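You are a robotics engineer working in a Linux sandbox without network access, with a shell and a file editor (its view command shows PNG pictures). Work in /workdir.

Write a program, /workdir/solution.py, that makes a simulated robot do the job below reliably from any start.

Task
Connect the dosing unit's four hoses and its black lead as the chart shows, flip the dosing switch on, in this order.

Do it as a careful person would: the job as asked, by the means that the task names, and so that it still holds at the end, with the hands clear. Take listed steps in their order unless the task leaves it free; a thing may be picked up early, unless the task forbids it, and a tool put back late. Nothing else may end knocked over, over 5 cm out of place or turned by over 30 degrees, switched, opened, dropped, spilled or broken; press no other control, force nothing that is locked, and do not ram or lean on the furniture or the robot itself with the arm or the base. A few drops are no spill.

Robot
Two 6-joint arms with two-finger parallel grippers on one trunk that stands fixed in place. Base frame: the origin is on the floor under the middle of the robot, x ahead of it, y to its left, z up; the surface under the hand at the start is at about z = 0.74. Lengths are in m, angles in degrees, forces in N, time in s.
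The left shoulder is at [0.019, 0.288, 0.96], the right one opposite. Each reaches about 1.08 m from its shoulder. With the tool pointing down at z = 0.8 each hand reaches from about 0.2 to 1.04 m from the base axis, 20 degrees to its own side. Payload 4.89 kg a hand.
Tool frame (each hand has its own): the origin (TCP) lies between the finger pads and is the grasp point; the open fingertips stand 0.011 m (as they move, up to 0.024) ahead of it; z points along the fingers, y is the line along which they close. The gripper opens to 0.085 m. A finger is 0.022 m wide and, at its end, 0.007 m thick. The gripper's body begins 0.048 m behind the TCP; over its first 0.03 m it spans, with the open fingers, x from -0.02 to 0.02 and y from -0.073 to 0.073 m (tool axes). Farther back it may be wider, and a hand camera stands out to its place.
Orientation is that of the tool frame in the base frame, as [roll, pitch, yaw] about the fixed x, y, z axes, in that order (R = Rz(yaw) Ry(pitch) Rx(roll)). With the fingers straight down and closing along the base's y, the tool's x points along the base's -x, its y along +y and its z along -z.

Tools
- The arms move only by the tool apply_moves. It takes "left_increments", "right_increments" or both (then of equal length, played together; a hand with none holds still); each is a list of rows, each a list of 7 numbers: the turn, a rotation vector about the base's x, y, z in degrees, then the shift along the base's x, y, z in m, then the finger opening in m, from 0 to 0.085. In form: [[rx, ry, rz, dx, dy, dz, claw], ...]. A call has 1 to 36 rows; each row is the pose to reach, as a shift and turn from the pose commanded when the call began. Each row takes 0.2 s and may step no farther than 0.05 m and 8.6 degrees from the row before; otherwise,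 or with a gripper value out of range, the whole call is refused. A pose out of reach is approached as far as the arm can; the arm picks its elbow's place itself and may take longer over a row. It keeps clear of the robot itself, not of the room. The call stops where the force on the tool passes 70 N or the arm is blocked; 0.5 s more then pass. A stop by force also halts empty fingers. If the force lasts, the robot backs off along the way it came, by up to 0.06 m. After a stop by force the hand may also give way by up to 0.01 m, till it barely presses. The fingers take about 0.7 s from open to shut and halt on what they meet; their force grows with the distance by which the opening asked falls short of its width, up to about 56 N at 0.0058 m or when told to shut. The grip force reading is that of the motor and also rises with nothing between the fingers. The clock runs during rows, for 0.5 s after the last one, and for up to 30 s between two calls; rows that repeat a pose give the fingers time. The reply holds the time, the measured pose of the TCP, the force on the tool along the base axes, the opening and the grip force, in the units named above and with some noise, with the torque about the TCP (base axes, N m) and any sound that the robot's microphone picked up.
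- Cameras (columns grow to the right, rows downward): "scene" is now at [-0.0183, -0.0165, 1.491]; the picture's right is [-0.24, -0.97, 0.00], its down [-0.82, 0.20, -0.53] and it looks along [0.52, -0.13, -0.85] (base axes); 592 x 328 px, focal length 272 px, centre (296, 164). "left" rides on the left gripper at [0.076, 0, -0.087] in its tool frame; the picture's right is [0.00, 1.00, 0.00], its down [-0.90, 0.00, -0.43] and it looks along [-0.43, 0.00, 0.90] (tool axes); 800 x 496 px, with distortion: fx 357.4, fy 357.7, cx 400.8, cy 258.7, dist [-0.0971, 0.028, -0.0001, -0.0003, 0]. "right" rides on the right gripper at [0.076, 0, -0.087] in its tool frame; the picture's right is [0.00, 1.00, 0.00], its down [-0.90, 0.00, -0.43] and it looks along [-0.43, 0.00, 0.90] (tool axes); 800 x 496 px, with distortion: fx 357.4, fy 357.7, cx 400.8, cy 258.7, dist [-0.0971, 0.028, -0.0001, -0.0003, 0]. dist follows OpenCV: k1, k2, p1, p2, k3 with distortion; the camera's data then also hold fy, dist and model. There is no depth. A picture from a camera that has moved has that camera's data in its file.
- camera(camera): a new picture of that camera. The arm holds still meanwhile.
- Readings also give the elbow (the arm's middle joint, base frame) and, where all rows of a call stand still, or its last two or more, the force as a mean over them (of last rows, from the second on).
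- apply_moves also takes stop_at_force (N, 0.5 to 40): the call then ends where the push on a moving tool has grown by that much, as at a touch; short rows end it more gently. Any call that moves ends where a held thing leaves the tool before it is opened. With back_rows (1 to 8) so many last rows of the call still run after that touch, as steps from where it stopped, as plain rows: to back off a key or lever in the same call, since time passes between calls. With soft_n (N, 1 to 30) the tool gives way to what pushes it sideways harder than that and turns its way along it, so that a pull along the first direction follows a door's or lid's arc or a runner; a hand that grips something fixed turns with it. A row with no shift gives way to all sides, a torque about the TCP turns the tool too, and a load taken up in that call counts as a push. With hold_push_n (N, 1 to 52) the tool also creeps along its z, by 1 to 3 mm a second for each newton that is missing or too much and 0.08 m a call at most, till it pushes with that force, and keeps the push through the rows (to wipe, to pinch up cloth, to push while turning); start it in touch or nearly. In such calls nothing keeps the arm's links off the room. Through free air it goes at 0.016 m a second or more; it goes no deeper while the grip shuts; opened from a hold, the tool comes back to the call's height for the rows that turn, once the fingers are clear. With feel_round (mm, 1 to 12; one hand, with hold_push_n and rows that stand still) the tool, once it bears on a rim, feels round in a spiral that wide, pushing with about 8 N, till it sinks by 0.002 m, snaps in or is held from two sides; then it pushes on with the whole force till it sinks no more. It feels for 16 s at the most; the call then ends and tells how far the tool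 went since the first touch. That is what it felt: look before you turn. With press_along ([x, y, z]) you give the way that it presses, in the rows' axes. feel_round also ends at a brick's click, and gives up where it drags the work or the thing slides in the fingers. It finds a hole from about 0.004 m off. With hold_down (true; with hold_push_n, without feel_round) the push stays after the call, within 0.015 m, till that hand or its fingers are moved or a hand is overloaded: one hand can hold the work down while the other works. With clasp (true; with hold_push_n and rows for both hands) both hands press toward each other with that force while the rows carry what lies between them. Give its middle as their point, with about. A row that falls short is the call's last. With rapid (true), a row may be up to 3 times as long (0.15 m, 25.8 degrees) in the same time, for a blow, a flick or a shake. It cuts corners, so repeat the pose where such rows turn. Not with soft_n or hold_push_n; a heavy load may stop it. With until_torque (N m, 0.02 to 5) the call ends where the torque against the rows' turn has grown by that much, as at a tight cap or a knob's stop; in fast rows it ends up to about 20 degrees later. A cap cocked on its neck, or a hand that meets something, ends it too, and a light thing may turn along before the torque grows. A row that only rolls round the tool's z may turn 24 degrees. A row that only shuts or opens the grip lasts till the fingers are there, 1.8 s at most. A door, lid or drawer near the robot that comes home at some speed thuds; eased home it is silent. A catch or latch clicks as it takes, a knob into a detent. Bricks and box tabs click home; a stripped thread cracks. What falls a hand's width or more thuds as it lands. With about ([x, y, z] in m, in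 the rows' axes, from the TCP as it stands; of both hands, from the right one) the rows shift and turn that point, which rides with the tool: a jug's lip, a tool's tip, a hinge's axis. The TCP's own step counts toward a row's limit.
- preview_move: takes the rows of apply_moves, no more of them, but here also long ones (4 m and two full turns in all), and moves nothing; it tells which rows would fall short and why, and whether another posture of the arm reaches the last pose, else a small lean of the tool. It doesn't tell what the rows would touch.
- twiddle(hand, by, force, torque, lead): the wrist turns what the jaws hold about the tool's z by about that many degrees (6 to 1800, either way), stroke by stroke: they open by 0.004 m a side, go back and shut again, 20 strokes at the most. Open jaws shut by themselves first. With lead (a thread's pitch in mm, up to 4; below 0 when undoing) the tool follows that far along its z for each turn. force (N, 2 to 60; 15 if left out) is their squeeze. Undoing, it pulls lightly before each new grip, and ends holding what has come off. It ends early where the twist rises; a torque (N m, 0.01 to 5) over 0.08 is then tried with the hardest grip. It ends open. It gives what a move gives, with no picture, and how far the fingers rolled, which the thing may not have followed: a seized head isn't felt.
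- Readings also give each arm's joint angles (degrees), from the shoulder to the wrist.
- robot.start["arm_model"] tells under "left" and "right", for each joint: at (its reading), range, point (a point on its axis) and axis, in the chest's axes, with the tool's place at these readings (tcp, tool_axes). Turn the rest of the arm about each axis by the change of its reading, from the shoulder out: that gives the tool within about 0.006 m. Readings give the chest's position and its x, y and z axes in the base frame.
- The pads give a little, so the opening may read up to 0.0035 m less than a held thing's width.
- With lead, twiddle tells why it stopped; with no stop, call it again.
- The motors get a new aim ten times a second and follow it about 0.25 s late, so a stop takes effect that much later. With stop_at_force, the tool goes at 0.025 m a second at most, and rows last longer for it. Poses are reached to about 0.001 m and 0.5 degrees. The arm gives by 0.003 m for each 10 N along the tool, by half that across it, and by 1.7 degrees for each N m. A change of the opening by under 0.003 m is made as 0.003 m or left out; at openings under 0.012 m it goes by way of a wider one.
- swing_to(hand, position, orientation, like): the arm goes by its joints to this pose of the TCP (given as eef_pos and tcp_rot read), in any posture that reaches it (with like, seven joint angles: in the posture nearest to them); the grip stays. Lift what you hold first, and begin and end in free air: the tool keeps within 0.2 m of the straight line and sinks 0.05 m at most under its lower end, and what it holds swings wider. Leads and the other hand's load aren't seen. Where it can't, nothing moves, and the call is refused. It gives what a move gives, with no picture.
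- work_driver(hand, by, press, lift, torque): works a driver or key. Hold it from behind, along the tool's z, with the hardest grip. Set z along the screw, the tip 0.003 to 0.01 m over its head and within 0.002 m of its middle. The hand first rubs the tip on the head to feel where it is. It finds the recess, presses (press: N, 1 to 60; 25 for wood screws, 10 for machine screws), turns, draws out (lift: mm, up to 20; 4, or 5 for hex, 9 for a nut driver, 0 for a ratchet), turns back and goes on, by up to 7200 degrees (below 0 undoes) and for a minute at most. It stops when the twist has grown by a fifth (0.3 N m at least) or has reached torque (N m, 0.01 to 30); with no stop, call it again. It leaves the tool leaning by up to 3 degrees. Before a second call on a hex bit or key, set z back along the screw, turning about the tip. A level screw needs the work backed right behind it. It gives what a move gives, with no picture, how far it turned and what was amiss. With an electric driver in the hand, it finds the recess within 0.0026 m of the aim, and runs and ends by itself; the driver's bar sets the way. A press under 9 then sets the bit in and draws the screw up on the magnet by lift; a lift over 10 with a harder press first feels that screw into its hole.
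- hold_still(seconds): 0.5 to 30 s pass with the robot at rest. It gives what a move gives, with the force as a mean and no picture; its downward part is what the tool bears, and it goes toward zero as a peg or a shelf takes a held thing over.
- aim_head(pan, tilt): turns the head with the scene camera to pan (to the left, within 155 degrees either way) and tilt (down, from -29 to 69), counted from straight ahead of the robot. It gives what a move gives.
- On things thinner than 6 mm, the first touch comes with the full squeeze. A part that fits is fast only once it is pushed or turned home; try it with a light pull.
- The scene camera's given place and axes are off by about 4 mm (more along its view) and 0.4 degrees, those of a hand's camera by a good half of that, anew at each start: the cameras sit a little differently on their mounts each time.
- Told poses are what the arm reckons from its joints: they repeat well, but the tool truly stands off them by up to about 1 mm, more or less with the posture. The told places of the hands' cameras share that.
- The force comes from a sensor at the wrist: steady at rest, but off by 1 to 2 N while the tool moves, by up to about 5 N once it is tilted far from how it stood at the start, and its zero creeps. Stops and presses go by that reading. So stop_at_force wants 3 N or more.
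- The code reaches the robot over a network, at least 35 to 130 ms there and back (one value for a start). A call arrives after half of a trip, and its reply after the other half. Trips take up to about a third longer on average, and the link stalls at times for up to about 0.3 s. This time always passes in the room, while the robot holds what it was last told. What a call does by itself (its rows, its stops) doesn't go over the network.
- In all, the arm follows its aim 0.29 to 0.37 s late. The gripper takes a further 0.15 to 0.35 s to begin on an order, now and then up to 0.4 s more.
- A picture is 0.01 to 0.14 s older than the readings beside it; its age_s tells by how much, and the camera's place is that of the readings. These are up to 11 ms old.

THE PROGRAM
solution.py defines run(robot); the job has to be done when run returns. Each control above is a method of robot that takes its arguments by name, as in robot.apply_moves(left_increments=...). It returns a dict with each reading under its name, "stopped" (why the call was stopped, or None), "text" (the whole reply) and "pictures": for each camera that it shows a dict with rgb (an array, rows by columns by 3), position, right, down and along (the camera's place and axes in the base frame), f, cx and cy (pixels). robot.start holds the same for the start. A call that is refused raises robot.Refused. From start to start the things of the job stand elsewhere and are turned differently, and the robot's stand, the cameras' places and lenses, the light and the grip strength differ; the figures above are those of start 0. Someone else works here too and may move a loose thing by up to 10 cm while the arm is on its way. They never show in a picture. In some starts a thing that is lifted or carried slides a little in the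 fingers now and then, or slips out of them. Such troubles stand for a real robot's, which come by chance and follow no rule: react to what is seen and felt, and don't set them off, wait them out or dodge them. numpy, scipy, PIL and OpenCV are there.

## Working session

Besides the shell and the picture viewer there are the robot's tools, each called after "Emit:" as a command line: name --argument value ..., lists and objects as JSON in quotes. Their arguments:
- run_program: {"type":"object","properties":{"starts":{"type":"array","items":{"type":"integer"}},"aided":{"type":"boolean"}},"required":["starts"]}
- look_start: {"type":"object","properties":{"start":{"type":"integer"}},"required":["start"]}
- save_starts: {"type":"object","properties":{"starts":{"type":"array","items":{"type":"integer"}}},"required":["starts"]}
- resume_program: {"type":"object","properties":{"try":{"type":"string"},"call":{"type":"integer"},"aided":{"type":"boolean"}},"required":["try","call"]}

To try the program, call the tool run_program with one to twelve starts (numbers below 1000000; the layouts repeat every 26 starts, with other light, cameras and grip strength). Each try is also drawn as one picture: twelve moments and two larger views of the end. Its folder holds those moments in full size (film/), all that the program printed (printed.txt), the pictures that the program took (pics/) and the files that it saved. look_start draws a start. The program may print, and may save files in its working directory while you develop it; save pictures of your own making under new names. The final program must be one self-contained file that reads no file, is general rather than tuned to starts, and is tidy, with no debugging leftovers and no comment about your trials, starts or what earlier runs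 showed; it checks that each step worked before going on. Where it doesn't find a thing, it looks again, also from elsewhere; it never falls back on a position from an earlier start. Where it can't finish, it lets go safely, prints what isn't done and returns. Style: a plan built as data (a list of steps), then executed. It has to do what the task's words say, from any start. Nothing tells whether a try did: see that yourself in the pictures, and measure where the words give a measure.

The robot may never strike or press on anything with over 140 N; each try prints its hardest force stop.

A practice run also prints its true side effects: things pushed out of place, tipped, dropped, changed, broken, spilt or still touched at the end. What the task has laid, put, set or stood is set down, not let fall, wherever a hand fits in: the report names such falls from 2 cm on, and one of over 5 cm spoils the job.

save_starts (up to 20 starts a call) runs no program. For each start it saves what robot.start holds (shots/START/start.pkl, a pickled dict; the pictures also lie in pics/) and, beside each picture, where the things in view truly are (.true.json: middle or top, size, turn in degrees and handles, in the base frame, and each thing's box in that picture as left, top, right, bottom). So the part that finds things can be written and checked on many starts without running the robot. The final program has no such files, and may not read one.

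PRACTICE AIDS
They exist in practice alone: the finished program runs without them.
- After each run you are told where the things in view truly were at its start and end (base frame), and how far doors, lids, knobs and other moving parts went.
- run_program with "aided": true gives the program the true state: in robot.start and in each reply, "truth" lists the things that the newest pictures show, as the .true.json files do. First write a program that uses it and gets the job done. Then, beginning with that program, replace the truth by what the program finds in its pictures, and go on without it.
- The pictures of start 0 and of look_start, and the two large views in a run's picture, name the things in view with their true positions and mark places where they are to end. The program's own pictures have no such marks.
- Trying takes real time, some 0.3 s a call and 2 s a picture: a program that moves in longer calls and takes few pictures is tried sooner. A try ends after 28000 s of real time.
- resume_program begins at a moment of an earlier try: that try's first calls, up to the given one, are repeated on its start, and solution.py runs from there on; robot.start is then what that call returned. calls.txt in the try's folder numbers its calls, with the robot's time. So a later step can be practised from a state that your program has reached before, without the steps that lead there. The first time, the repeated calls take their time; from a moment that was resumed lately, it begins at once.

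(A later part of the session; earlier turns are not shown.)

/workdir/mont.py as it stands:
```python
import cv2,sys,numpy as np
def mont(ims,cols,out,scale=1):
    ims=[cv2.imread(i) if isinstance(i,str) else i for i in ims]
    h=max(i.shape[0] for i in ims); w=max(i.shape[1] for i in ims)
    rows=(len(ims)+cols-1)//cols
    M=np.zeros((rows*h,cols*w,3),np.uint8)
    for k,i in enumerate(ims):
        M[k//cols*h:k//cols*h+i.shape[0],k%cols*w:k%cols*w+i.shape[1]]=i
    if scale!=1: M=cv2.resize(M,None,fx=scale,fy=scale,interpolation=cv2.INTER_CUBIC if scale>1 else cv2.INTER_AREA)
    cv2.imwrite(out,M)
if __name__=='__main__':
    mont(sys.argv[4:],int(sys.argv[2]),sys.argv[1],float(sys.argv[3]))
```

```bash
cd /workdir; python3 -c "
import json,pickle
for s in range(26):
    t=json.load(open(f'shots/{s}/pics/000_scene.true.json'))['things']
    d=pickle.load(open(f'shots/{s}/start.pkl','rb'));P=d['pictures']
    print(s,d['left_eef_pos'],d['right_eef_pos'],P['scene']['position'],round(P['scene']['f']),P['left']['f'],P['left']['rgb'].shape,[(x['pivot'],[round(a-b,3) for a,b in zip(x['centre'],x['pivot'])]) for x in t if 'pivot' in x])
    print('   ','|'.join(f\"{x['name'][:3]} {x['centre'][0]:.2f} {x['centre'][1]:.2f} {x['centre'][2]:.3f} {x['yaw']:.0f}\" for x in t if 'yaw' in x))
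"
```

```text
0 [0.5459, 0.1266, 1.1172] [0.4679, -0.3088, 1.2164] [-0.0183 -0.0165  1.491 ] 272 357.4 (496, 800, 3) [([0.565, -0.164, 0.846], [0.001, 0.0, 0.011])]
    red 0.47 0.16 0.749 153|red 0.42 -0.29 0.748 12|blu 0.41 0.20 0.748 -1|blu 0.44 -0.27 0.748 11|red 0.32 0.28 0.748 -2|red 0.31 -0.19 0.748 178|blu 0.39 0.06 0.748 -2|blu 0.33 -0.40 0.748 173|bla 0.26 0.17 0.748 -176|bla 0.29 -0.31 0.748 4
1 [0.4568, 0.1291, 1.2] [0.5195, -0.2098, 1.1359] [-0.0177 -0.0098  1.4903] 206 357.4 (496, 800, 3) [([0.565, -0.114, 0.846], [0.001, 0.0, 0.011])]
    red 0.40 0.31 0.748 -173|red 0.44 -0.15 0.749 -78|blu 0.32 0.30 0.748 6|blu 0.35 -0.17 0.748 12|red 0.23 0.16 0.749 18|red 0.31 -0.30 0.748 177|blu 0.39 0.20 0.748 13|blu 0.48 -0.26 0.748 -170|bla 0.29 0.15 0.748 176|bla 0.26 -0.33 0.748 -3
2 [0.5207, 0.2074, 1.2049] [0.4756, -0.2968, 1.1689] [-1.4300e-02 -8.0000e-04  1.4933e+00] 220 357.4 (496, 800, 3) [([0.565, -0.114, 0.846], [0.001, 0.0, 0.011])]
    red 0.46 0.29 0.748 0|red 0.45 -0.17 0.748 179|blu 0.34 0.31 0.748 0|blu 0.34 -0.15 0.748 8|red 0.30 0.24 0.748 3|red 0.33 -0.22 0.748 -178|blu 0.41 0.14 0.748 -11|blu 0.32 -0.31 0.748 168|bla 0.25 0.27 0.748 -179|bla 0.26 -0.22 0.748 1
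3 [0.5298, 0.1837, 1.1986] [0.5974, -0.297, 1.1223] [-1.4900e-02  9.0000e-04  1.4926e+00] 227 357.4 (496, 800, 3) [([0.565, -0.114, 0.846], [0.001, 0.0, 0.011])]
    red 0.46 0.24 0.748 0|red 0.46 -0.23 0.748 179|blu 0.42 0.31 0.748 3|blu 0.44 -0.16 0.748 92|red 0.40 0.23 0.748 -6|red 0.35 -0.24 0.748 174|blu 0.49 0.09 0.749 161|blu 0.39 -0.36 0.748 -1|bla 0.28 0.29 0.748 177|bla 0.26 -0.19 0.748 -2
4 [0.453, 0.1409, 1.204] [0.5765, -0.3001, 1.1622] [-0.0164 -0.007   1.4913] 238 357.4 (496, 800, 3) [([0.565, -0.114, 0.846], [0.001, 0.0, 0.011])]
    red 0.46 0.37 0.748 -7|red 0.46 -0.09 0.748 -179|blu 0.49 0.26 0.749 -48|blu 0.47 -0.18 0.748 -154|red 0.32 0.30 0.749 174|red 0.26 -0.17 0.749 -12|blu 0.41 0.11 0.748 2|blu 0.42 -0.35 0.748 -177|bla 0.24 0.18 0.748 -173|bla 0.33 -0.29 0.748 6
5 [0.6252, 0.3347, 1.1196] [0.5086, -0.2356, 1.2071] [-0.0128 -0.0045  1.4952] 237 357.4 (496, 800, 3) [([0.615, -0.064, 0.846], [0.001, 0.0, 0.011])]
    red 0.52 0.33 0.748 0|red 0.52 -0.14 0.748 179|blu 0.41 0.36 0.748 1|blu 0.41 -0.11 0.748 10|red 0.36 0.20 0.748 1|red 0.36 -0.27 0.748 180|blu 0.44 0.23 0.748 8|blu 0.51 -0.23 0.748 -172|bla 0.32 0.21 0.748 -179|bla 0.32 -0.27 0.748 1
6 [0.5309, 0.178, 1.1505] [0.5094, -0.2336, 1.2146] [-0.018   0.0094  1.49  ] 214 357.4 (496, 800, 3) [([0.565, -0.114, 0.846], [0.001, 0.0, 0.011])]
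    red 0.43 0.36 0.748 7|red 0.48 -0.10 0.748 -174|blu 0.31 0.28 0.748 17|blu 0.34 -0.19 0.748 9|red 0.27 0.14 0.748 -171|red 0.32 -0.32 0.748 11|blu 0.40 0.25 0.748 -2|blu 0.38 -0.21 0.748 178|bla 0.26 0.20 0.748 5|bla 0.26 -0.28 0.748 2
7 [0.5189, 0.2119, 1.1789] [0.4913, -0.2698, 1.1599] [-0.0147 -0.0081  1.4934] 243 357.4 (496, 800, 3) [([0.565, -0.114, 0.846], [0.001, 0.0, 0.011])]
    red 0.41 0.26 0.748 14|red 0.46 -0.20 0.748 -174|blu 0.31 0.28 0.748 4|blu 0.34 -0.18 0.748 11|red 0.27 0.26 0.748 4|red 0.29 -0.21 0.748 177|blu 0.36 0.18 0.748 18|blu 0.37 -0.29 0.748 174|bla 0.30 0.14 0.748 177|bla 0.32 -0.34 0.748 2
8 [0.5775, 0.2044, 1.1552] [0.5086, -0.2357, 1.2019] [-0.0103  0.0049  1.4986] 248 357.4 (496, 800, 3) [([0.665, -0.114, 0.846], [0.001, 0.0, 0.011])]
    red 0.52 0.36 0.748 -177|red 0.58 -0.10 0.749 6|blu 0.56 0.24 0.748 -1|blu 0.54 -0.22 0.748 2|red 0.43 0.28 0.748 2|red 0.44 -0.19 0.748 -179|blu 0.50 0.13 0.748 -8|blu 0.44 -0.34 0.748 171|bla 0.39 0.18 0.748 178|bla 0.37 -0.30 0.748 -2
9 [0.5017, 0.2497, 1.1499] [0.4526, -0.1421, 1.2046] [-0.0129  0.0086  1.4955] 254 357.4 (496, 800, 3) [([0.615, -0.064, 0.846], [0.001, 0.0, 0.011])]
    red 0.52 0.30 0.749 -18|red 0.47 -0.16 0.749 -179|blu 0.50 0.38 0.748 6|blu 0.53 -0.09 0.748 175|red 0.38 0.26 0.748 -1|red 0.38 -0.21 0.748 -174|blu 0.46 0.23 0.748 5|blu 0.50 -0.24 0.748 -176|bla 0.33 0.19 0.748 -177|bla 0.36 -0.29 0.748 6
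10 [0.5137, 0.2248, 1.1949] [0.4912, -0.2697, 1.1438] [-0.0171  0.0071  1.4907] 270 357.4 (496, 800, 3) [([0.565, -0.114, 0.846], [0.001, 0.0, 0.011])]
    red 0.39 0.24 0.748 0|red 0.38 -0.23 0.748 175|blu 0.35 0.34 0.748 1|blu 0.32 -0.12 0.749 173|red 0.31 0.12 0.748 7|red 0.36 -0.34 0.748 -175|blu 0.40 0.16 0.748 -174|blu 0.46 -0.30 0.748 -174|bla 0.26 0.15 0.748 180|bla 0.25 -0.33 0.748 0
11 [0.526, 0.1935, 1.18] [0.5209, -0.2074, 1.1995] [-0.0146 -0.      1.4929] 211 357.4 (496, 800, 3) [([0.565, -0.064, 0.846], [0.001, 0.0, 0.011])]
    red 0.45 0.41 0.749 -180|red 0.43 -0.06 0.749 -55|blu 0.35 0.30 0.749 -88|blu 0.49 -0.15 0.748 17|red 0.42 0.34 0.748 -15|red 0.34 -0.12 0.748 172|blu 0.48 0.17 0.749 -78|blu 0.39 -0.29 0.749 178|bla 0.26 0.25 0.748 -180|bla 0.26 -0.24 0.748 0
12 [0.5493, 0.1113, 1.1236] [0.5093, -0.3724, 1.1879] [-0.0119 -0.0093  1.4969] 243 357.4 (496, 800, 3) [([0.615, -0.164, 0.846], [0.001, 0.0, 0.011])]
    red 0.50 0.18 0.748 -15|red 0.38 -0.27 0.749 164|blu 0.48 0.31 0.748 -9|blu 0.41 -0.15 0.748 161|red 0.43 0.19 0.748 -10|red 0.35 -0.27 0.748 169|blu 0.43 0.10 0.749 0|blu 0.49 -0.36 0.748 -177|bla 0.34 0.12 0.748 177|bla 0.31 -0.36 0.748 -3
13 [0.4735, 0.029, 1.1543] [0.5058, -0.349, 1.1223] [-0.0121 -0.0102  1.4969] 217 357.4 (496, 800, 3) [([0.615, -0.214, 0.846], [0.001, 0.0, 0.011])]
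    red 0.47 0.17 0.748 4|red 0.50 -0.30 0.748 -177|blu 0.52 0.27 0.748 0|blu 0.52 -0.20 0.748 9|red 0.32 0.18 0.748 12|red 0.42 -0.28 0.748 -169|blu 0.44 0.06 0.748 6|blu 0.49 -0.40 0.748 -174|bla 0.32 0.05 0.748 178|bla 0.31 -0.43 0.748 -2
14 [0.5404, 0.1496, 1.1581] [0.5855, -0.3837, 1.1854] [-0.0127 -0.0127  1.4966] 208 357.4 (496, 800, 3) [([0.615, -0.164, 0.846], [0.001, 0.0, 0.011])]
    red 0.53 0.30 0.748 0|red 0.52 -0.16 0.748 179|blu 0.39 0.26 0.748 3|blu 0.40 -0.20 0.748 9|red 0.46 0.21 0.748 7|red 0.51 -0.25 0.748 -174|blu 0.45 0.12 0.748 -1|blu 0.45 -0.35 0.748 179|bla 0.36 0.18 0.748 -178|bla 0.39 -0.30 0.748 4
15 [0.4738, 0.0251, 1.1434] [0.4848, -0.4058, 1.1134] [-0.0145 -0.0064  1.4934] 268 357.4 (496, 800, 3) [([0.565, -0.214, 0.846], [0.001, 0.0, 0.011])]
    red 0.48 0.15 0.748 171|red 0.48 -0.32 0.748 -1|blu 0.36 0.28 0.748 -162|blu 0.48 -0.17 0.753 17|red 0.40 0.12 0.748 -4|red 0.37 -0.35 0.748 175|blu 0.46 0.08 0.748 4|blu 0.47 -0.39 0.748 179|bla 0.26 0.11 0.748 180|bla 0.26 -0.38 0.748 0
16 [0.5547, 0.0793, 1.1194] [0.5777, -0.4633, 1.1793] [-0.0142 -0.0096  1.4943] 208 357.4 (496, 800, 3) [([0.565, -0.164, 0.846], [0.001, 0.0, 0.011])]
    red 0.42 0.18 0.748 6|red 0.47 -0.29 0.748 -174|blu 0.37 0.23 0.748 -1|blu 0.38 -0.24 0.748 24|red 0.32 0.13 0.748 4|red 0.35 -0.33 0.748 -176|blu 0.38 0.15 0.748 6|blu 0.42 -0.31 0.748 -176|bla 0.28 0.12 0.748 -179|bla 0.29 -0.37 0.748 2
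17 [0.5296, 0.1835, 1.1607] [0.5149, -0.2209, 1.2189] [-0.0087  0.0021  1.5006] 255 357.4 (496, 800, 3) [([0.665, -0.114, 0.846], [0.001, 0.0, 0.011])]
    red 0.58 0.28 0.748 2|red 0.59 -0.19 0.748 -179|blu 0.50 0.32 0.748 4|blu 0.53 -0.15 0.748 10|red 0.41 0.32 0.748 -2|red 0.40 -0.14 0.748 -179|blu 0.49 0.19 0.748 4|blu 0.52 -0.27 0.748 -177|bla 0.39 0.19 0.748 -171|bla 0.46 -0.29 0.748 9
18 [0.5571, 0.2625, 1.1557] [0.4538, -0.1397, 1.2161] [-0.0095  0.      1.4993] 209 357.4 (496, 800, 3) [([0.665, -0.064, 0.846], [0.001, 0.0, 0.011])]
    red 0.58 0.31 0.748 1|red 0.59 -0.16 0.748 -180|blu 0.43 0.40 0.748 1|blu 0.43 -0.07 0.748 8|red 0.42 0.28 0.748 -1|red 0.41 -0.18 0.748 178|blu 0.59 0.15 0.749 -23|blu 0.50 -0.30 0.748 169|bla 0.36 0.29 0.748 180|bla 0.36 -0.20 0.748 0
19 [0.5403, 0.1503, 1.1739] [0.5058, -0.2412, 1.2208] [-0.013   0.0035  1.4949] 266 357.4 (496, 800, 3) [([0.615, -0.114, 0.846], [0.001, 0.0, 0.011])]
    red 0.50 0.36 0.748 4|red 0.52 -0.11 0.748 -178|blu 0.35 0.30 0.748 8|blu 0.38 -0.16 0.748 13|red 0.38 0.18 0.748 6|red 0.42 -0.28 0.748 -178|blu 0.52 0.16 0.749 -21|blu 0.49 -0.31 0.748 176|bla 0.32 0.17 0.748 178|bla 0.30 -0.31 0.748 -2
20 [0.5189, 0.2111, 1.1658] [0.5901, -0.2641, 1.1186] [-0.016  -0.0118  1.4925] 231 357.4 (496, 800, 3) [([0.565, -0.114, 0.846], [0.001, 0.0, 0.011])]
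    red 0.49 0.23 0.749 -30|red 0.46 -0.23 0.748 -172|blu 0.42 0.32 0.748 -10|blu 0.35 -0.14 0.748 -8|red 0.31 0.24 0.748 1|red 0.31 -0.23 0.748 180|blu 0.47 0.26 0.748 178|blu 0.38 -0.20 0.748 156|bla 0.28 0.14 0.748 -178|bla 0.29 -0.34 0.748 2
21 [0.4585, 0.1213, 1.1823] [0.5839, -0.2962, 1.153] [-0.0143  0.0036  1.4933] 213 357.4 (496, 800, 3) [([0.565, -0.114, 0.846], [0.001, 0.0, 0.011])]
    red 0.45 0.30 0.748 4|red 0.48 -0.17 0.748 -177|blu 0.44 0.40 0.748 171|blu 0.31 -0.04 0.749 -1|red 0.32 0.23 0.749 3|red 0.33 -0.24 0.748 178|blu 0.27 0.14 0.757 40|blu 0.36 -0.29 0.749 167|bla 0.28 0.17 0.749 172|bla 0.27 -0.31 0.748 -1
22 [0.5232, 0.2013, 1.2078] [0.5148, -0.2222, 1.2081] [-0.0149 -0.0049  1.4928] 200 357.4 (496, 800, 3) [([0.565, -0.114, 0.846], [0.001, 0.0, 0.011])]
    red 0.47 0.32 0.748 1|red 0.45 -0.15 0.748 177|blu 0.28 0.31 0.748 -168|blu 0.42 -0.14 0.749 16|red 0.40 0.23 0.748 8|red 0.32 -0.23 0.748 157|blu 0.47 0.14 0.753 160|blu 0.41 -0.32 0.748 -8|bla 0.26 0.18 0.748 -177|bla 0.29 -0.30 0.748 4
23 [0.6145, 0.1949, 1.1169] [0.5766, -0.3112, 1.1139] [-0.0117 -0.0027  1.4967] 245 357.4 (496, 800, 3) [([0.615, -0.164, 0.846], [0.001, 0.0, 0.011])]
    red 0.51 0.26 0.748 176|red 0.47 -0.20 0.749 -21|blu 0.40 0.29 0.748 4|blu 0.42 -0.17 0.748 11|red 0.36 0.22 0.748 -1|red 0.35 -0.24 0.748 178|blu 0.45 0.08 0.748 9|blu 0.51 -0.38 0.748 -174|bla 0.31 0.17 0.748 -180|bla 0.31 -0.32 0.748 0
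24 [0.5582, 0.2177, 1.1751] [0.5108, -0.2304, 1.1604] [-0.0167  0.0142  1.4922] 246 357.4 (496, 800, 3) [([0.615, -0.064, 0.846], [0.001, 0.0, 0.011])]
    red 0.49 0.32 0.749 179|red 0.53 -0.14 0.748 9|blu 0.42 0.39 0.748 25|blu 0.54 -0.06 0.748 13|red 0.33 0.35 0.748 8|red 0.39 -0.12 0.748 -173|blu 0.46 0.18 0.748 6|blu 0.51 -0.28 0.748 -173|bla 0.32 0.25 0.748 -180|bla 0.33 -0.23 0.748 0
25 [0.453, 0.1412, 1.2082] [0.497, -0.2592, 1.2128] [-0.0062 -0.002   1.5043] 266 357.4 (496, 800, 3) [([0.615, -0.114, 0.846], [0.001, 0.0, 0.011])]
    red 0.52 0.30 0.748 -2|red 0.49 -0.17 0.748 177|blu 0.34 0.29 0.749 7|blu 0.41 -0.18 0.749 -173|red 0.32 0.26 0.748 4|red 0.35 -0.21 0.748 -177|blu 0.45 0.17 0.748 -8|blu 0.38 -0.29 0.748 171|bla 0.30 0.18 0.748 -180|bla 0.30 -0.31 0.748 0
```

```bash
cd /workdir; cat > solution.py <<'E'
import numpy as np, cv2, pickle
from scipy.spatial.transform import Rotation as Rot

def pose(r, h):
    return np.array(r[h+'_eef_pos'], float), Rot.from_euler('xyz', r[h+'_tcp_rot'], degrees=True)

def tool(yaw, tilt):
    return Rot.from_euler('z', yaw, degrees=True)*Rot.from_euler('y', -tilt, degrees=True)*Rot.from_euler('xyz',[180,0,180],degrees=True)

class B:
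    def __init__(s, robot):
        s.robot=robot; s.r=robot.start; s.n=0
    def go(s,h,p,R,claw,step=0.03,astep=7,**kw):
        p0,R0=pose(s.r,h)
        d=np.array(p)-p0; w=np.degrees((R*R0.inv()).as_rotvec())
        n=max(1,int(np.ceil(max(np.linalg.norm(d)/step,np.linalg.norm(w)/astep))))
        rows=[[*(w*k/n),*(d*k/n),claw] for k in range(1,n+1)]
        s.r=s.robot.apply_moves(**{h+'_increments':rows},**kw)
        print(s.r['text'], list(s.r['pictures']))
    def pic(s,c):
        r=s.robot.camera(camera=c)
        print(r['text'], list(r))
        pickle.dump(r['pictures'][c],open(f'p{s.n}.pkl','wb')); s.n+=1

def run(robot):
    b=B(robot)
    print([m for m in dir(robot) if not m.startswith('_')])
    b.go('right',[0.40,-0.35,1.0],tool(0,0),0.085)
    b.go('left',[0.40,0.15,1.0],tool(0,0),0.085)
    b.pic('left'); b.pic('right')
    b.go('left',[0.42,0.15,0.86],tool(0,25),0.085)
    b.pic('left')
    b.go('left',[0.46,0.15,0.81],tool(0,25),0.085)
    b.pic('left'); b.pic('scene')
    b.go('left',[0.46,-0.05,0.81],tool(0,25),0.085)
    b.pic('left')
    b.go('right',[0.40,-0.28,0.83],tool(60,25),0.085)
    b.pic('right')
    b.go('left',[0.46,-0.05,0.81],tool(0,25),0.017)
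    b.pic('left'); b.pic('right')
    b.go('left',[0.40,0.15,0.86],tool(0,25),0.085)
    b.go('right',[0.46,-0.28,0.81],tool(0,25),0.085)
    b.pic('right')
    b.go('left',[0.321,0.276,0.79],tool(90,25),0.04)
    b.pic('left')
    b.go('right',[0.289,-0.308,0.79],tool(-90,25),0.04)
    b.pic('right')
    b.go('right',[0.45,-0.164,0.95],tool(0,0),0.085)
    b.go('right',[0.565,-0.164,0.92],tool(0,0),0.085)
    b.pic('right')
E
```

```text
(no output)
```

Emit:
run_program --starts '[0]'

```text
start 0: the program ran to its end; ended at 34 s after 26 calls; force stops 0; side effects: none; picture: runs/004_start0/film.png
truly, at the start (base frame, m): red hose middle [0.405, -0.058, 0.747]; red coupling middle [0.475, 0.158, 0.749], turned 153.0 degrees; red coupling middle [0.416, -0.286, 0.748], turned 12.0 degrees; blue hose middle [0.418, -0.037, 0.744]; blue coupling middle [0.408, 0.196, 0.748], turned -1.0 degrees; blue coupling middle [0.442, -0.27, 0.748], turned 11.0 degrees; red hose middle [0.313, 0.043, 0.744]; red coupling middle [0.321, 0.276, 0.748], turned -2.0 degrees; red coupling middle [0.306, -0.191, 0.748], turned 178.0 degrees; blue hose middle [0.362, -0.17, 0.744]; blue coupling middle [0.386, 0.063, 0.748], turned -2.0 degrees; blue coupling middle [0.332, -0.402, 0.748], turned 173.0 degrees; black lead middle [0.274, -0.067, 0.744]; black plug middle [0.258, 0.174, 0.748], turned -176.0 degrees; black plug middle [0.289, -0.308, 0.748], turned 4.0 degrees; dosing switch middle [0.566, -0.164, 0.857], turned to 0.0 degrees (shut 0.0, open 90.0)
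truly, at the end (base frame, m): red hose middle [0.405, -0.058, 0.747]; red coupling middle [0.475, 0.158, 0.749], turned 153.0 degrees; red coupling middle [0.416, -0.286, 0.748], turned 12.0 degrees; blue hose middle [0.418, -0.037, 0.744]; blue coupling middle [0.408, 0.196, 0.748], turned -1.0 degrees; blue coupling middle [0.442, -0.27, 0.748], turned 11.0 degrees; red hose middle [0.313, 0.043, 0.744]; red coupling middle [0.321, 0.276, 0.748], turned -2.0 degrees; red coupling middle [0.306, -0.191, 0.748], turned 178.0 degrees; blue hose middle [0.362, -0.17, 0.744]; blue coupling middle [0.386, 0.063, 0.748], turned -2.0 degrees; blue coupling middle [0.332, -0.402, 0.748], turned 173.0 degrees; black lead middle [0.274, -0.067, 0.744]; black plug middle [0.258, 0.174, 0.748], turned -176.0 degrees; black plug middle [0.289, -0.308, 0.748], turned 4.0 degrees; dosing switch middle [0.566, -0.164, 0.857], turned to 0.0 degrees (shut 0.0, open 90.0)
truly, parts that move: dosing switch turns from 0 (shut) to 90 (open) degrees: 0 at the start, 0 to 0 on the way, 0 at the end
 'text', 'taken', 'pictures']
clock: 28.3
left_eef_pos: [0.3212, 0.2756, 0.7902]
left_tcp_rot: [179.7, 25.0, -90.0]
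left_force: [-0.1, -0.3, -0.2]
left_moment: [0.06, -0.01, -0.03]
left_grip_width: 0.0396
left_grip_force: 0.0
left_joint angles: [21.4, 8.9, 0.0, 145.4, 144.3, 113.1, 113.5]
left_elbow: [0.1191, 0.39, 1.38]
right_eef_pos: [0.2879, -0.308, 0.7909]
right_tcp_rot: [179.8, 24.5, 90.0]
right_force: [0.8, 0.2, 0.2]
right_moment: [-0.01, 0.14, -0.03]
right_grip_width: 0.0399
right_grip_force: 0.1
right_joint angles: [17.6, 3.6, 0.0, 153.1, 149.1, 113.4, 109.1]
right_elbow: [0.0831, -0.405, 1.3842]
right joints allow a turn about the tool's z of: [60.0, -280.0]
chest position: [-0.0002, 0.0001, 0.9602]
chest axes: [[1.0, 0.0, 0.0001], [0.0, 1.0, 0.0], [-0.0001, 0.0, 1.0]]
head pan, tilt: [-13.7, 57.9] []
taken ['stopped', 'text', 'taken', 'pictures']
clock: 32.1
left_eef_pos: [0.3213, 0.2757, 0.7902]
left_tcp_rot: [179.7, 25.0, -90.0]
left_force: [-0.3, -0.2, -0.1]
left_moment: [0.05, -0.04, -0.04]
left_grip_width: 0.0396
left_grip_force: 0.1
left_joint angles: [21.4, 8.9, 0.0, 145.4, 144.3, 113.1, 113.5]
left_elbow: [0.1191, 0.39, 1.38]
right_eef_pos: [0.4506, -0.1631, 0.9494]
right_tcp_rot: [-179.8, 0.1, 179.7]
right_force: [-0.2, -0.2, -0.7]
right_moment: [0.02, -0.03, -0.01]
right_grip_width: 0.0848
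right_grip_force: 0.0
right_joint angles: [16.8, 1.0, 0.0, 118.6, 119.6, 90.2, 17.1]
right_elbow: [0.0649, -0.411, 1.385]
right joints allow a turn about the tool's z of: [150.0, -190.0]
chest position: [-0.0001, 0.0001, 0.9602]
chest axes: [[1.0, 0.0, 0.0], [0.0, 1.0, 0.0], [0.0, 0.0, 1.0]]
head pan, tilt: [-13.7, 57.9] []
clock: 33.7
left_eef_pos: [0.3212, 0.2757, 0.7902]
left_tcp_rot: [179.7, 25.0, -90.0]
left_force: [-0.3, -0.1, -0.4]
left_moment: [0.04, -0.03, -0.04]
left_grip_width: 0.0396
left_grip_force: 0.0
left_joint angles: [21.4, 8.9, 0.0, 145.4, 144.3, 113.1, 113.5]
left_elbow: [0.1191, 0.39, 1.38]
right_eef_pos: [0.5655, -0.1647, 0.9195]
right_tcp_rot: [-179.8, 0.0, -179.9]
right_force: [-0.7, 0.5, 0.3]
right_moment: [-0.07, -0.11, 0.01]
right_grip_width: 0.0848
right_grip_force: 0.1
right_joint angles: [13.2, 16.0, 0.0, 105.8, 121.7, 90.1, 13.0]
right_elbow: [0.173, -0.3861, 1.3681]
right joints allow a turn about the tool's z of: [160.0, -180.0]
chest position: [-0.0001, 0.0001, 0.9602]
chest axes: [[1.0, 0.0001, 0.0], [-0.0001, 1.0, 0.0], [0.0, 0.0, 1.0]]
head pan, tilt: [-13.7, 57.9] []
taken ['stopped', 'text', 'taken', 'pictures']
```

```bash
cd /workdir; ls -R runs/004_start0; cat runs/004_start0/calls.txt | cut -c1-200; head -30 runs/004_start0/printed.txt; python3 mont.py v/a.png 2 1 $(ls runs/004_start0/pics/*.png | grep -v 000_ | grep -v scene | head -6);  python3 mont.py v/b.png 2 1 $(ls runs/004_start0/pics/*.png | grep -v 000_ | grep -v scene | tail -n +7)
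```

```text
runs/004_start0:
calls.txt
film
film.png
p0.pkl
p1.pkl
p10.pkl
p11.pkl
p12.pkl
p2.pkl
p3.pkl
p4.pkl
p5.pkl
p6.pkl
p7.pkl
p8.pkl
p9.pkl
pics
printed.txt
solution.py

runs/004_start0/film:
00_0s.png
01_5s.png
02_5s.png
03_9s.png
04_14s.png
05_14s.png
06_21s.png
07_21s.png
08_28s.png
09_34s.png
10_34s.png
11_34s.png

runs/004_start0/pics:
000_left.json
000_left.png
000_right.json
000_right.png
000_scene.json
000_scene.png
003_left.json
003_left.png
004_right.json
004_right.png
007_left.json
007_left.png
009_left.json
009_left.png
010_scene.json
010_scene.png
012_left.json
012_left.png
015_right.json
015_right.png
017_left.json
017_left.png
018_right.json
018_right.png
022_right.json
022_right.png
024_left.json
024_left.png
027_right.json
027_right.png
031_right.json
031_right.png
1 2.4 s apply_moves
2 4.7 s apply_moves
3 5.0 s camera
4 5.1 s camera
5 6.9 s apply_moves
6 7.3 s camera
7 8.7 s apply_moves
8 8.8 s camera
9 9.0 s camera
10 11.2 s apply_moves
11 11.3 s camera
12 14.1 s apply_moves
13 14.2 s camera
14 15.9 s apply_moves
15 16.0 s camera
16 16.2 s camera
17 18.6 s apply_moves
18 21.1 s apply_moves
19 21.3 s camera
20 24.8 s apply_moves
21 24.9 s camera
22 28.3 s apply_moves
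23 28.5 s camera
24 32.1 s apply_moves
25 33.7 s apply_moves
26 33.8 s camera
['Refused', 'start']
clock: 2.4
left_eef_pos: [0.5459, 0.1267, 1.1172]
left_tcp_rot: [180.0, 0.0, 180.0]
left_force: [0.0, -0.1, 0.0]
left_moment: [0.02, 0.0, -0.01]
left_grip_width: 0.0851
left_grip_force: 0.0
left_joint angles: [17.5, 8.2, 0.0, 85.0, 93.1, 90.0, 17.5]
left_elbow: [0.1148, 0.395, 1.3811]
right_eef_pos: [0.4, -0.3507, 0.9997]
right_tcp_rot: [-180.0, 0.0, 180.0]
right_force: [0.0, 0.4, 0.4]
right_moment: [-0.05, 0.02, 0.01]
right_grip_width: 0.0851
right_grip_force: 0.1
right_joint angles: [-11.2, -21.4, 0.0, 128.3, 106.9, 90.0, -11.1]
right_elbow: [-0.091, -0.383, 1.3561]
right joints allow a turn about the tool's z of: [180.0, -160.0]
chest position: [-0.0001, 0.0001, 0.9602]
chest axes: [[1.0, 0.0, 0.0], [0.0, 1.0, 0.0], [0.0, 0.0, 1.0]]
head pan, tilt: [-13.7, 57.9] []
clock: 4.7
left_eef_pos: [0.4, 0.1502, 0.9996]
left_tcp_rot: [180.0, 0.0, 180.0]
left_force: [0.4, 0.0, -0.1]
left_moment: [0.02, 0.04, 0.0]
left_grip_width: 0.0851
left_grip_force: 0.1
left_joint angles: [20.5, -7.2, 0.0, 118.2, 111.0, 90.0, 20.5]
```

View /workdir/v/a.png

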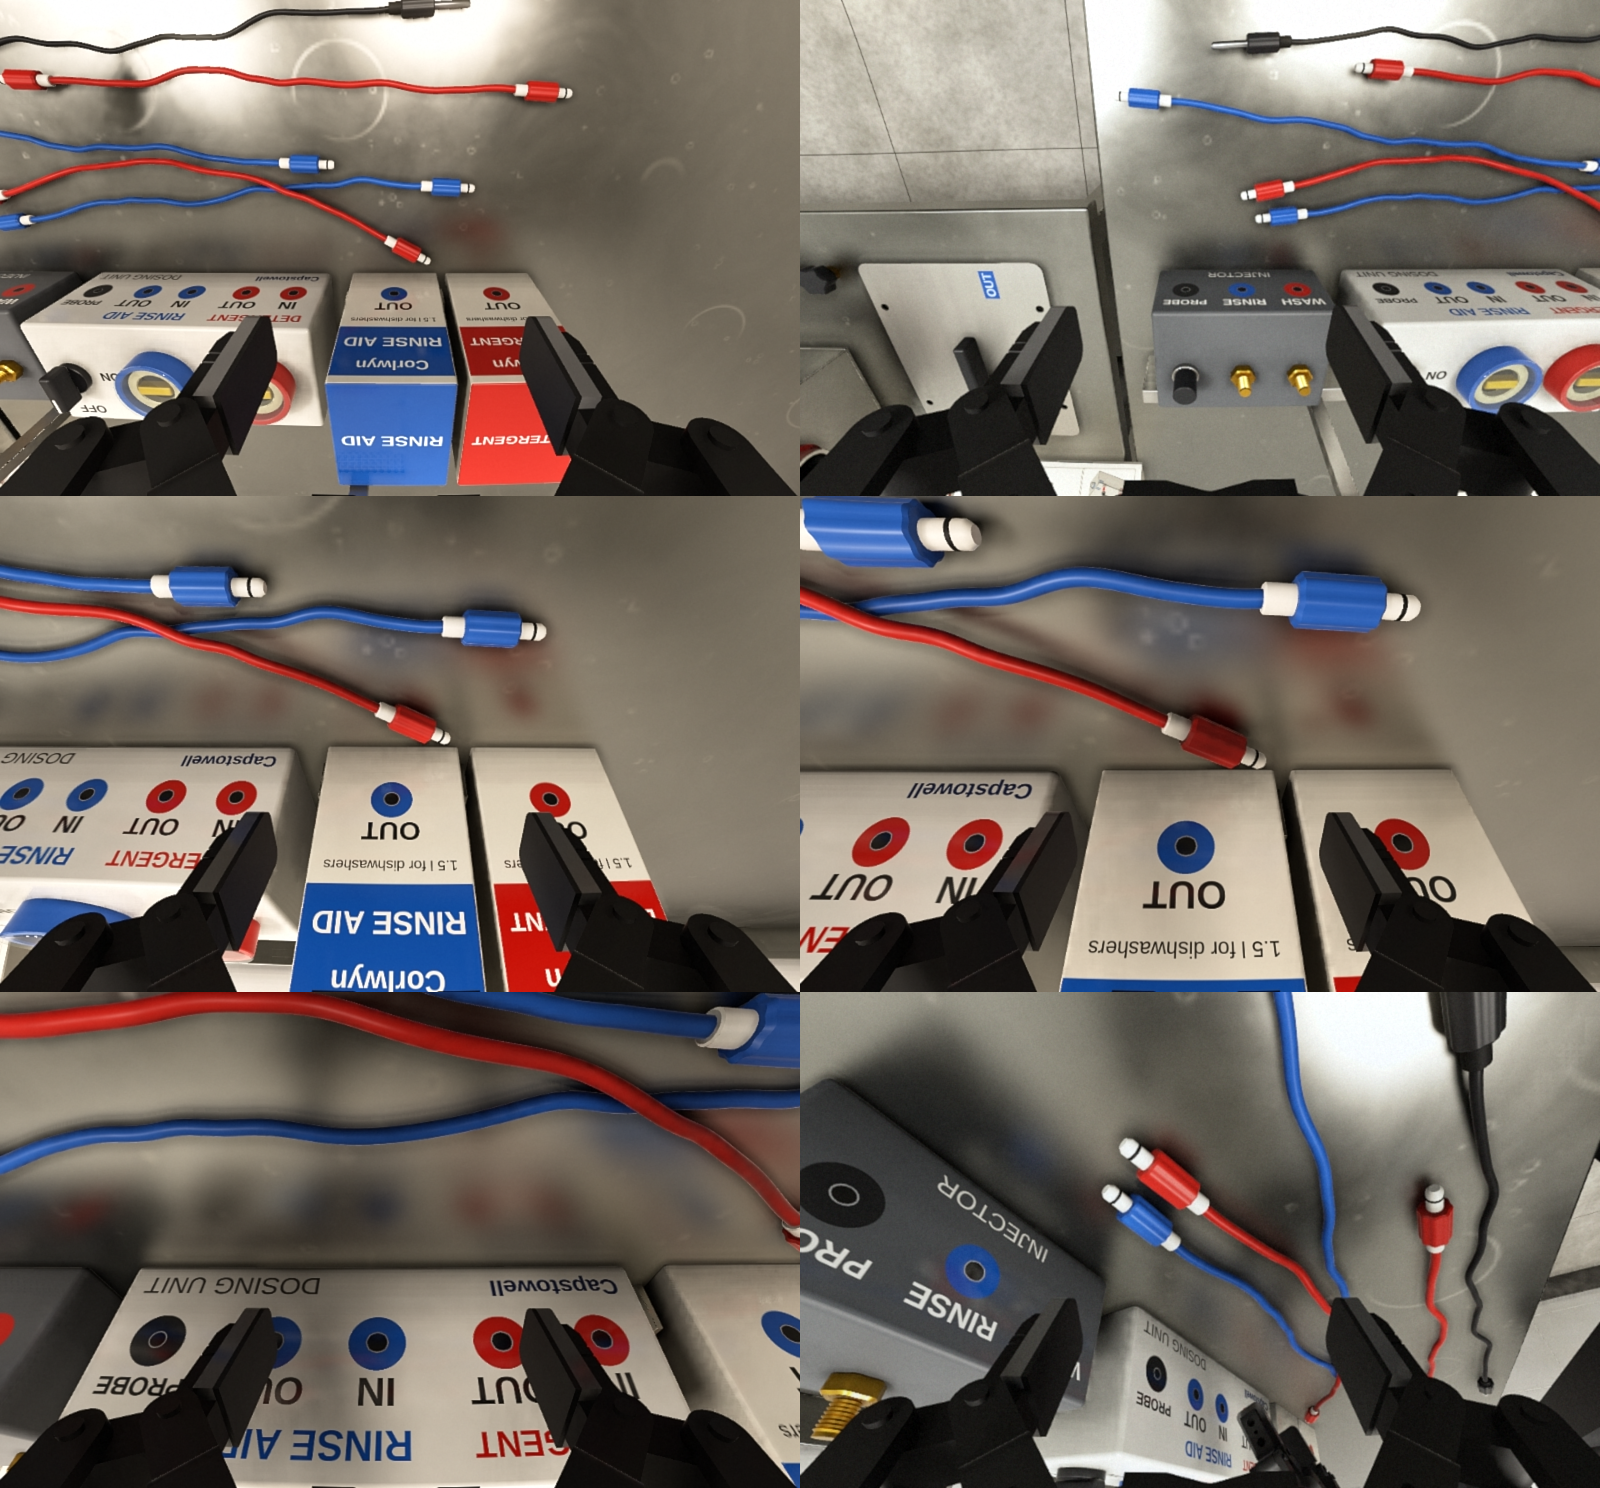

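View /workdir/v/b.png

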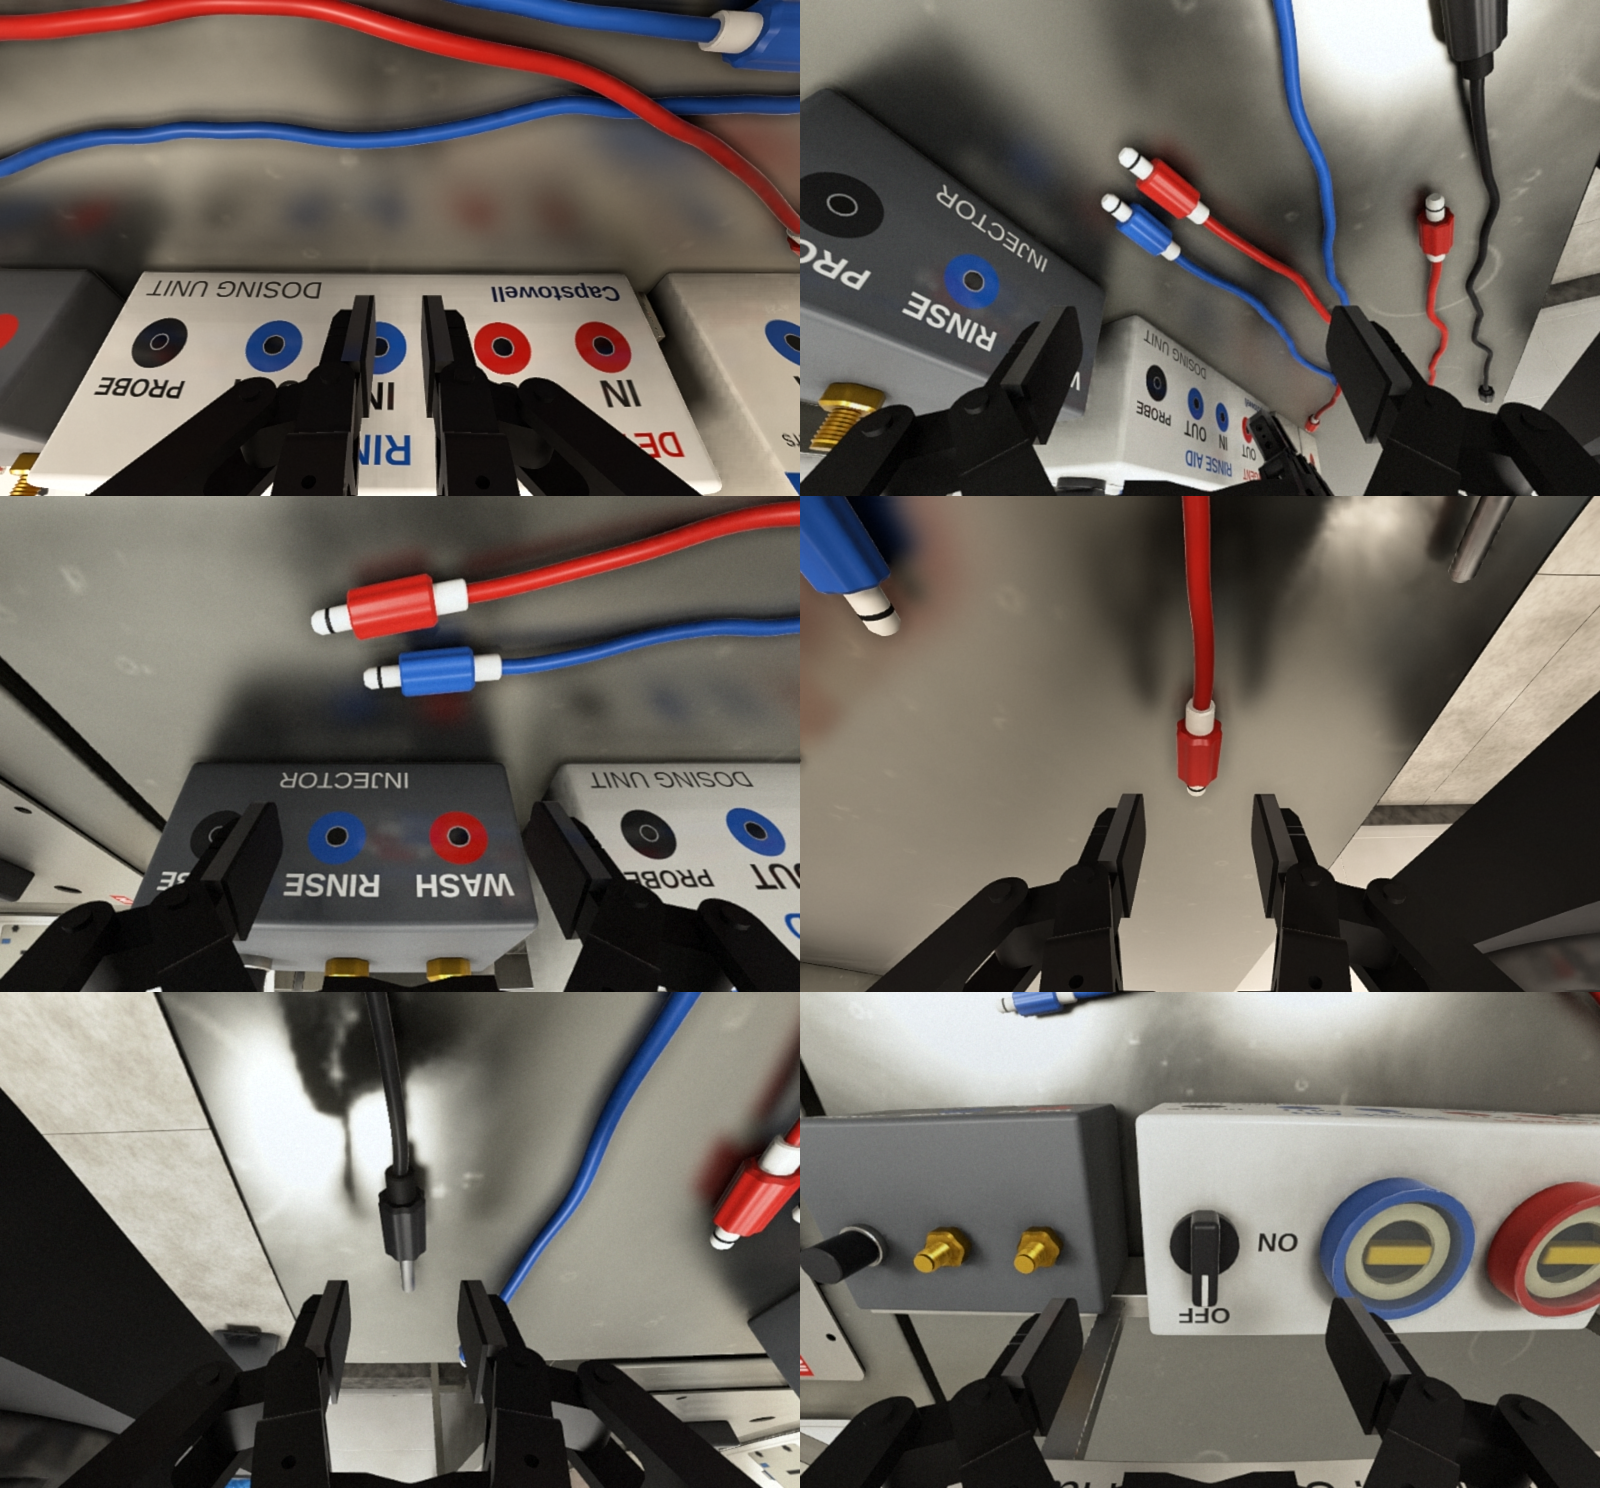

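View /workdir/runs/004_start0/film.png

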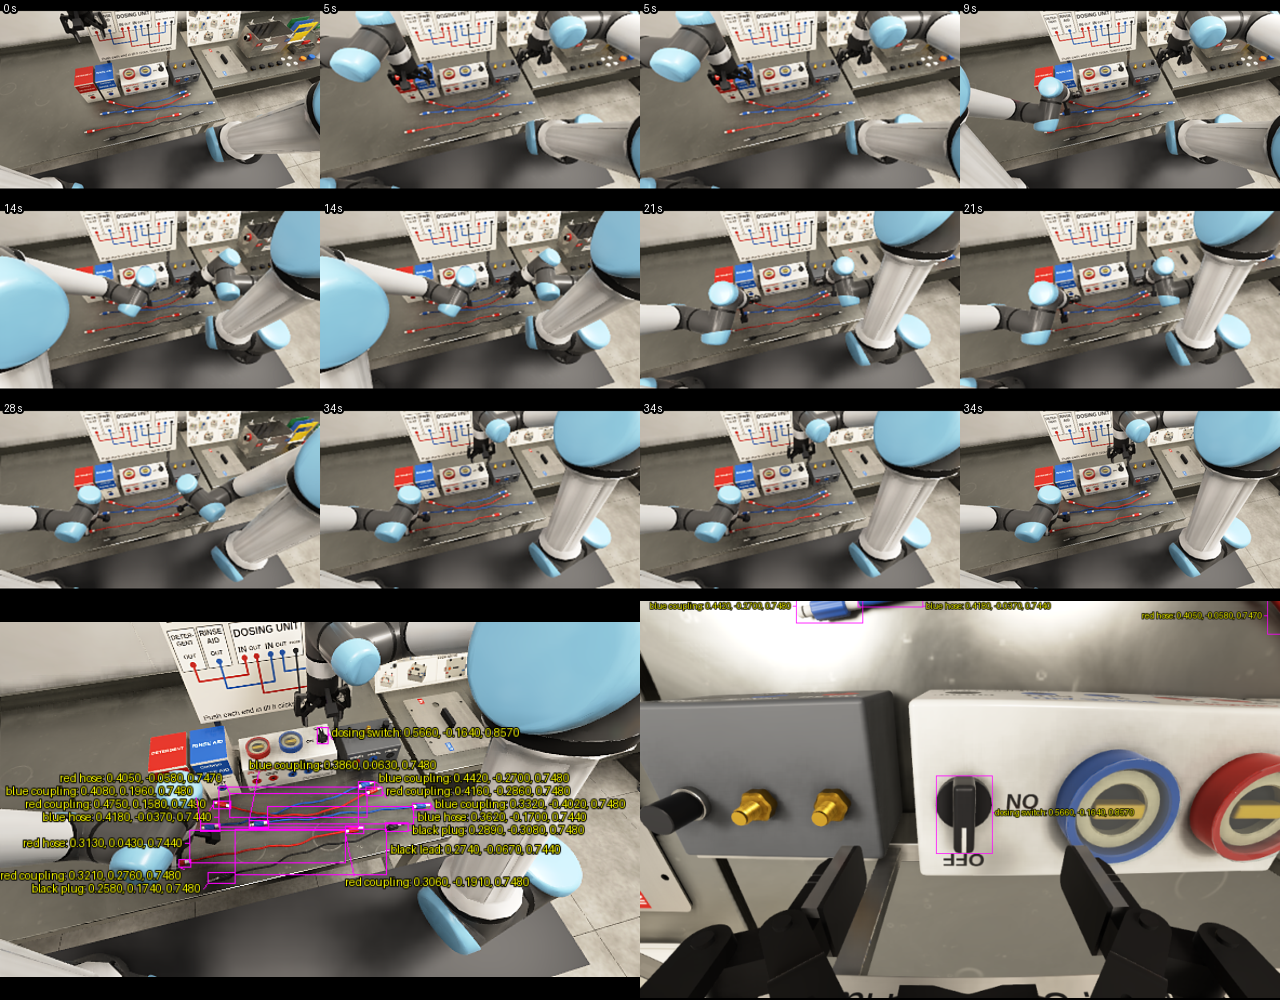

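```bash
cd /workdir; cat > geo.py <<'E'
import numpy as np, cv2, json, pickle
def load(png):
    j=json.load(open(png[:-4]+'.json')); j={k:(np.array(v) if isinstance(v,list) else v) for k,v in j.items()}
    j['rgb']=cv2.imread(png)[:,:,::-1].copy(); return j
def K(p): return np.array([[p['f'],0,p['cx']],[0,p.get('fy',p['f']),p['cy']],[0,0,1]])
def ray(p,uv):
    n=cv2.undistortPointsIter(np.array(uv,float).reshape(-1,1,2),K(p),np.array(p.get('dist',np.zeros(5)),float),None,None,(3,30,1e-9)).reshape(-1,2)
    d=n[:,:1]*p['right']+n[:,1:]*p['down']+p['along']; return d/np.linalg.norm(d,axis=1,keepdims=True)
def hit(p,uv,ax,val):
    d=ray(p,uv); t=(val-p['position'][ax])/d[:,ax]; return p['position']+d*t[:,None]
def proj(p,X):
    X=np.array(X,float).reshape(-1,3)-p['position']; c=np.stack([X@p['right'],X@p['down'],X@p['along']],1)
    return cv2.projectPoints(c,np.zeros(3),np.zeros(3),K(p),np.array(p.get('dist',np.zeros(5)),float))[0].reshape(-1,2)
def tri(obs):
    A=np.zeros((3,3));b=np.zeros(3)
    for p,uv in obs:
        d=ray(p,uv)[0];M=np.eye(3)-np.outer(d,d);A+=M;b+=M@p['position']
    X=np.linalg.solve(A,b); return X,[np.round(proj(p,X)[0]-uv,1) for p,uv in obs]
def rect(p,o,u,v,w,h,res):
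    a,b=np.meshgrid(np.arange(w)*res,np.arange(h)*res)
    X=np.array(o)+a[...,None]*np.array(u)+b[...,None]*np.array(v)
    uv=proj(p,X).reshape(h,w,2).astype(np.float32)
    return cv2.remap(p['rgb'],uv[...,0],uv[...,1],cv2.INTER_CUBIC)
E
python3 -c "
from geo import *
np.set_printoptions(precision=4,suppress=True)
L=lambda n:load(f'runs/004_start0/pics/{n}.png')
a,b,c,d,e,f,g=[L(n) for n in ['003_left','007_left','009_left','012_left','017_left','004_right','022_right']]
print('rinse',tri([(a,(394,293)),(b,(391.5,303)),(c,(385.5,349))]))
print('det',tri([(a,(496,293)),(b,(550,303)),(c,(604,346))]))
print('in r',tri([(a,(293,292.5)),(b,(236,301)),(c,(175,347)),(e,(603,346))]))
print('out r',tri([(a,(245.5,292)),(b,(166,300)),(c,(81,346)),(e,(503,347))]))
print('in b',tri([(a,(192,292)),(b,(86,298)),(d,(378,350))]))
print('out b',tri([(a,(147,291)),(b,(22,297)),(e,(274,345))]))
print('probe',tri([(a,(99,290)),(e,(159,342))]))
print('probe',tri([(f,(586,289)),(g,(648,337))]))
print('wash',tri([(f,(497,289)),(g,(458,340))]))
print('rinse',tri([(f,(441,289)),(g,(337,340))]))
print('probe',tri([(f,(386,289)),(g,(218,338))]))
im=rect(g,(0.45,-0.24,0.7485),(0,-1,0),(-1,0,0),800,600,0.0001)
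h=L('027_right')
im2=rect(f,(0.32,-0.27,0.7485),(0,-1,0),(-1,0,0),800,600,0.0001)
im3=rect(L('031_right'),(0.595,-0.124,0.846),(0,-1,0),(-1,0,0),800,600,0.0001)
im4=rect(g,(0.525,-0.26,0.80),(0,-1,0),(0,0,-1),800,600,0.0001)
from mont import mont
mont([i[:,:,::-1] for i in (im,im2,im3,im4)],2,'v/a.png')
"
```

```text
rinse (array([0.5032, 0.1433, 0.7855]), [array([0.1, 0.1]), array([-0.4, -0.3]), array([0.3, 0.4])])
det (array([0.5024, 0.2441, 0.7863]), [array([ 0.7, -0.4]), array([ 0.1, -0.1]), array([-1.7,  0.8])])
in r (array([0.5031, 0.0439, 0.7858]), [array([0.3, 0.1]), array([-0.1,  0.3]), array([-0.6,  0. ]), array([-0.2, -0.4])])
out r (array([ 0.5029, -0.004 ,  0.7861]), [array([0.6, 0.2]), array([-0.6,  0.4]), array([-0.4, -0.8]), array([-0.2,  0.3])])
in b (array([ 0.5031, -0.0611,  0.7856]), [array([-0. , -0.4]), array([0.7, 0.5]), array([-0.5,  0.2])])
out b (array([ 0.5031, -0.1092,  0.7856]), [array([0.7, 0. ]), array([-0.8,  0.5]), array([-0.7, -0.3])])
probe (array([ 0.5025, -0.1641,  0.7859]), [array([-0.5,  0.1]), array([ 1.1, -0.4])])
probe (array([ 0.5019, -0.164 ,  0.7831]), [array([ 0.1, -0. ]), array([-0.2,  0. ])])
wash (array([ 0.5013, -0.2555,  0.7834]), [array([0.4, 0.1]), array([-0.9, -0.2])])
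rinse (array([ 0.5018, -0.3107,  0.7831]), [array([0.8, 0.4]), array([-1.7, -0.9])])
probe (array([ 0.5012, -0.3654,  0.7837]), [array([0.2, 0.2]), array([-0.5, -0.3])])
```

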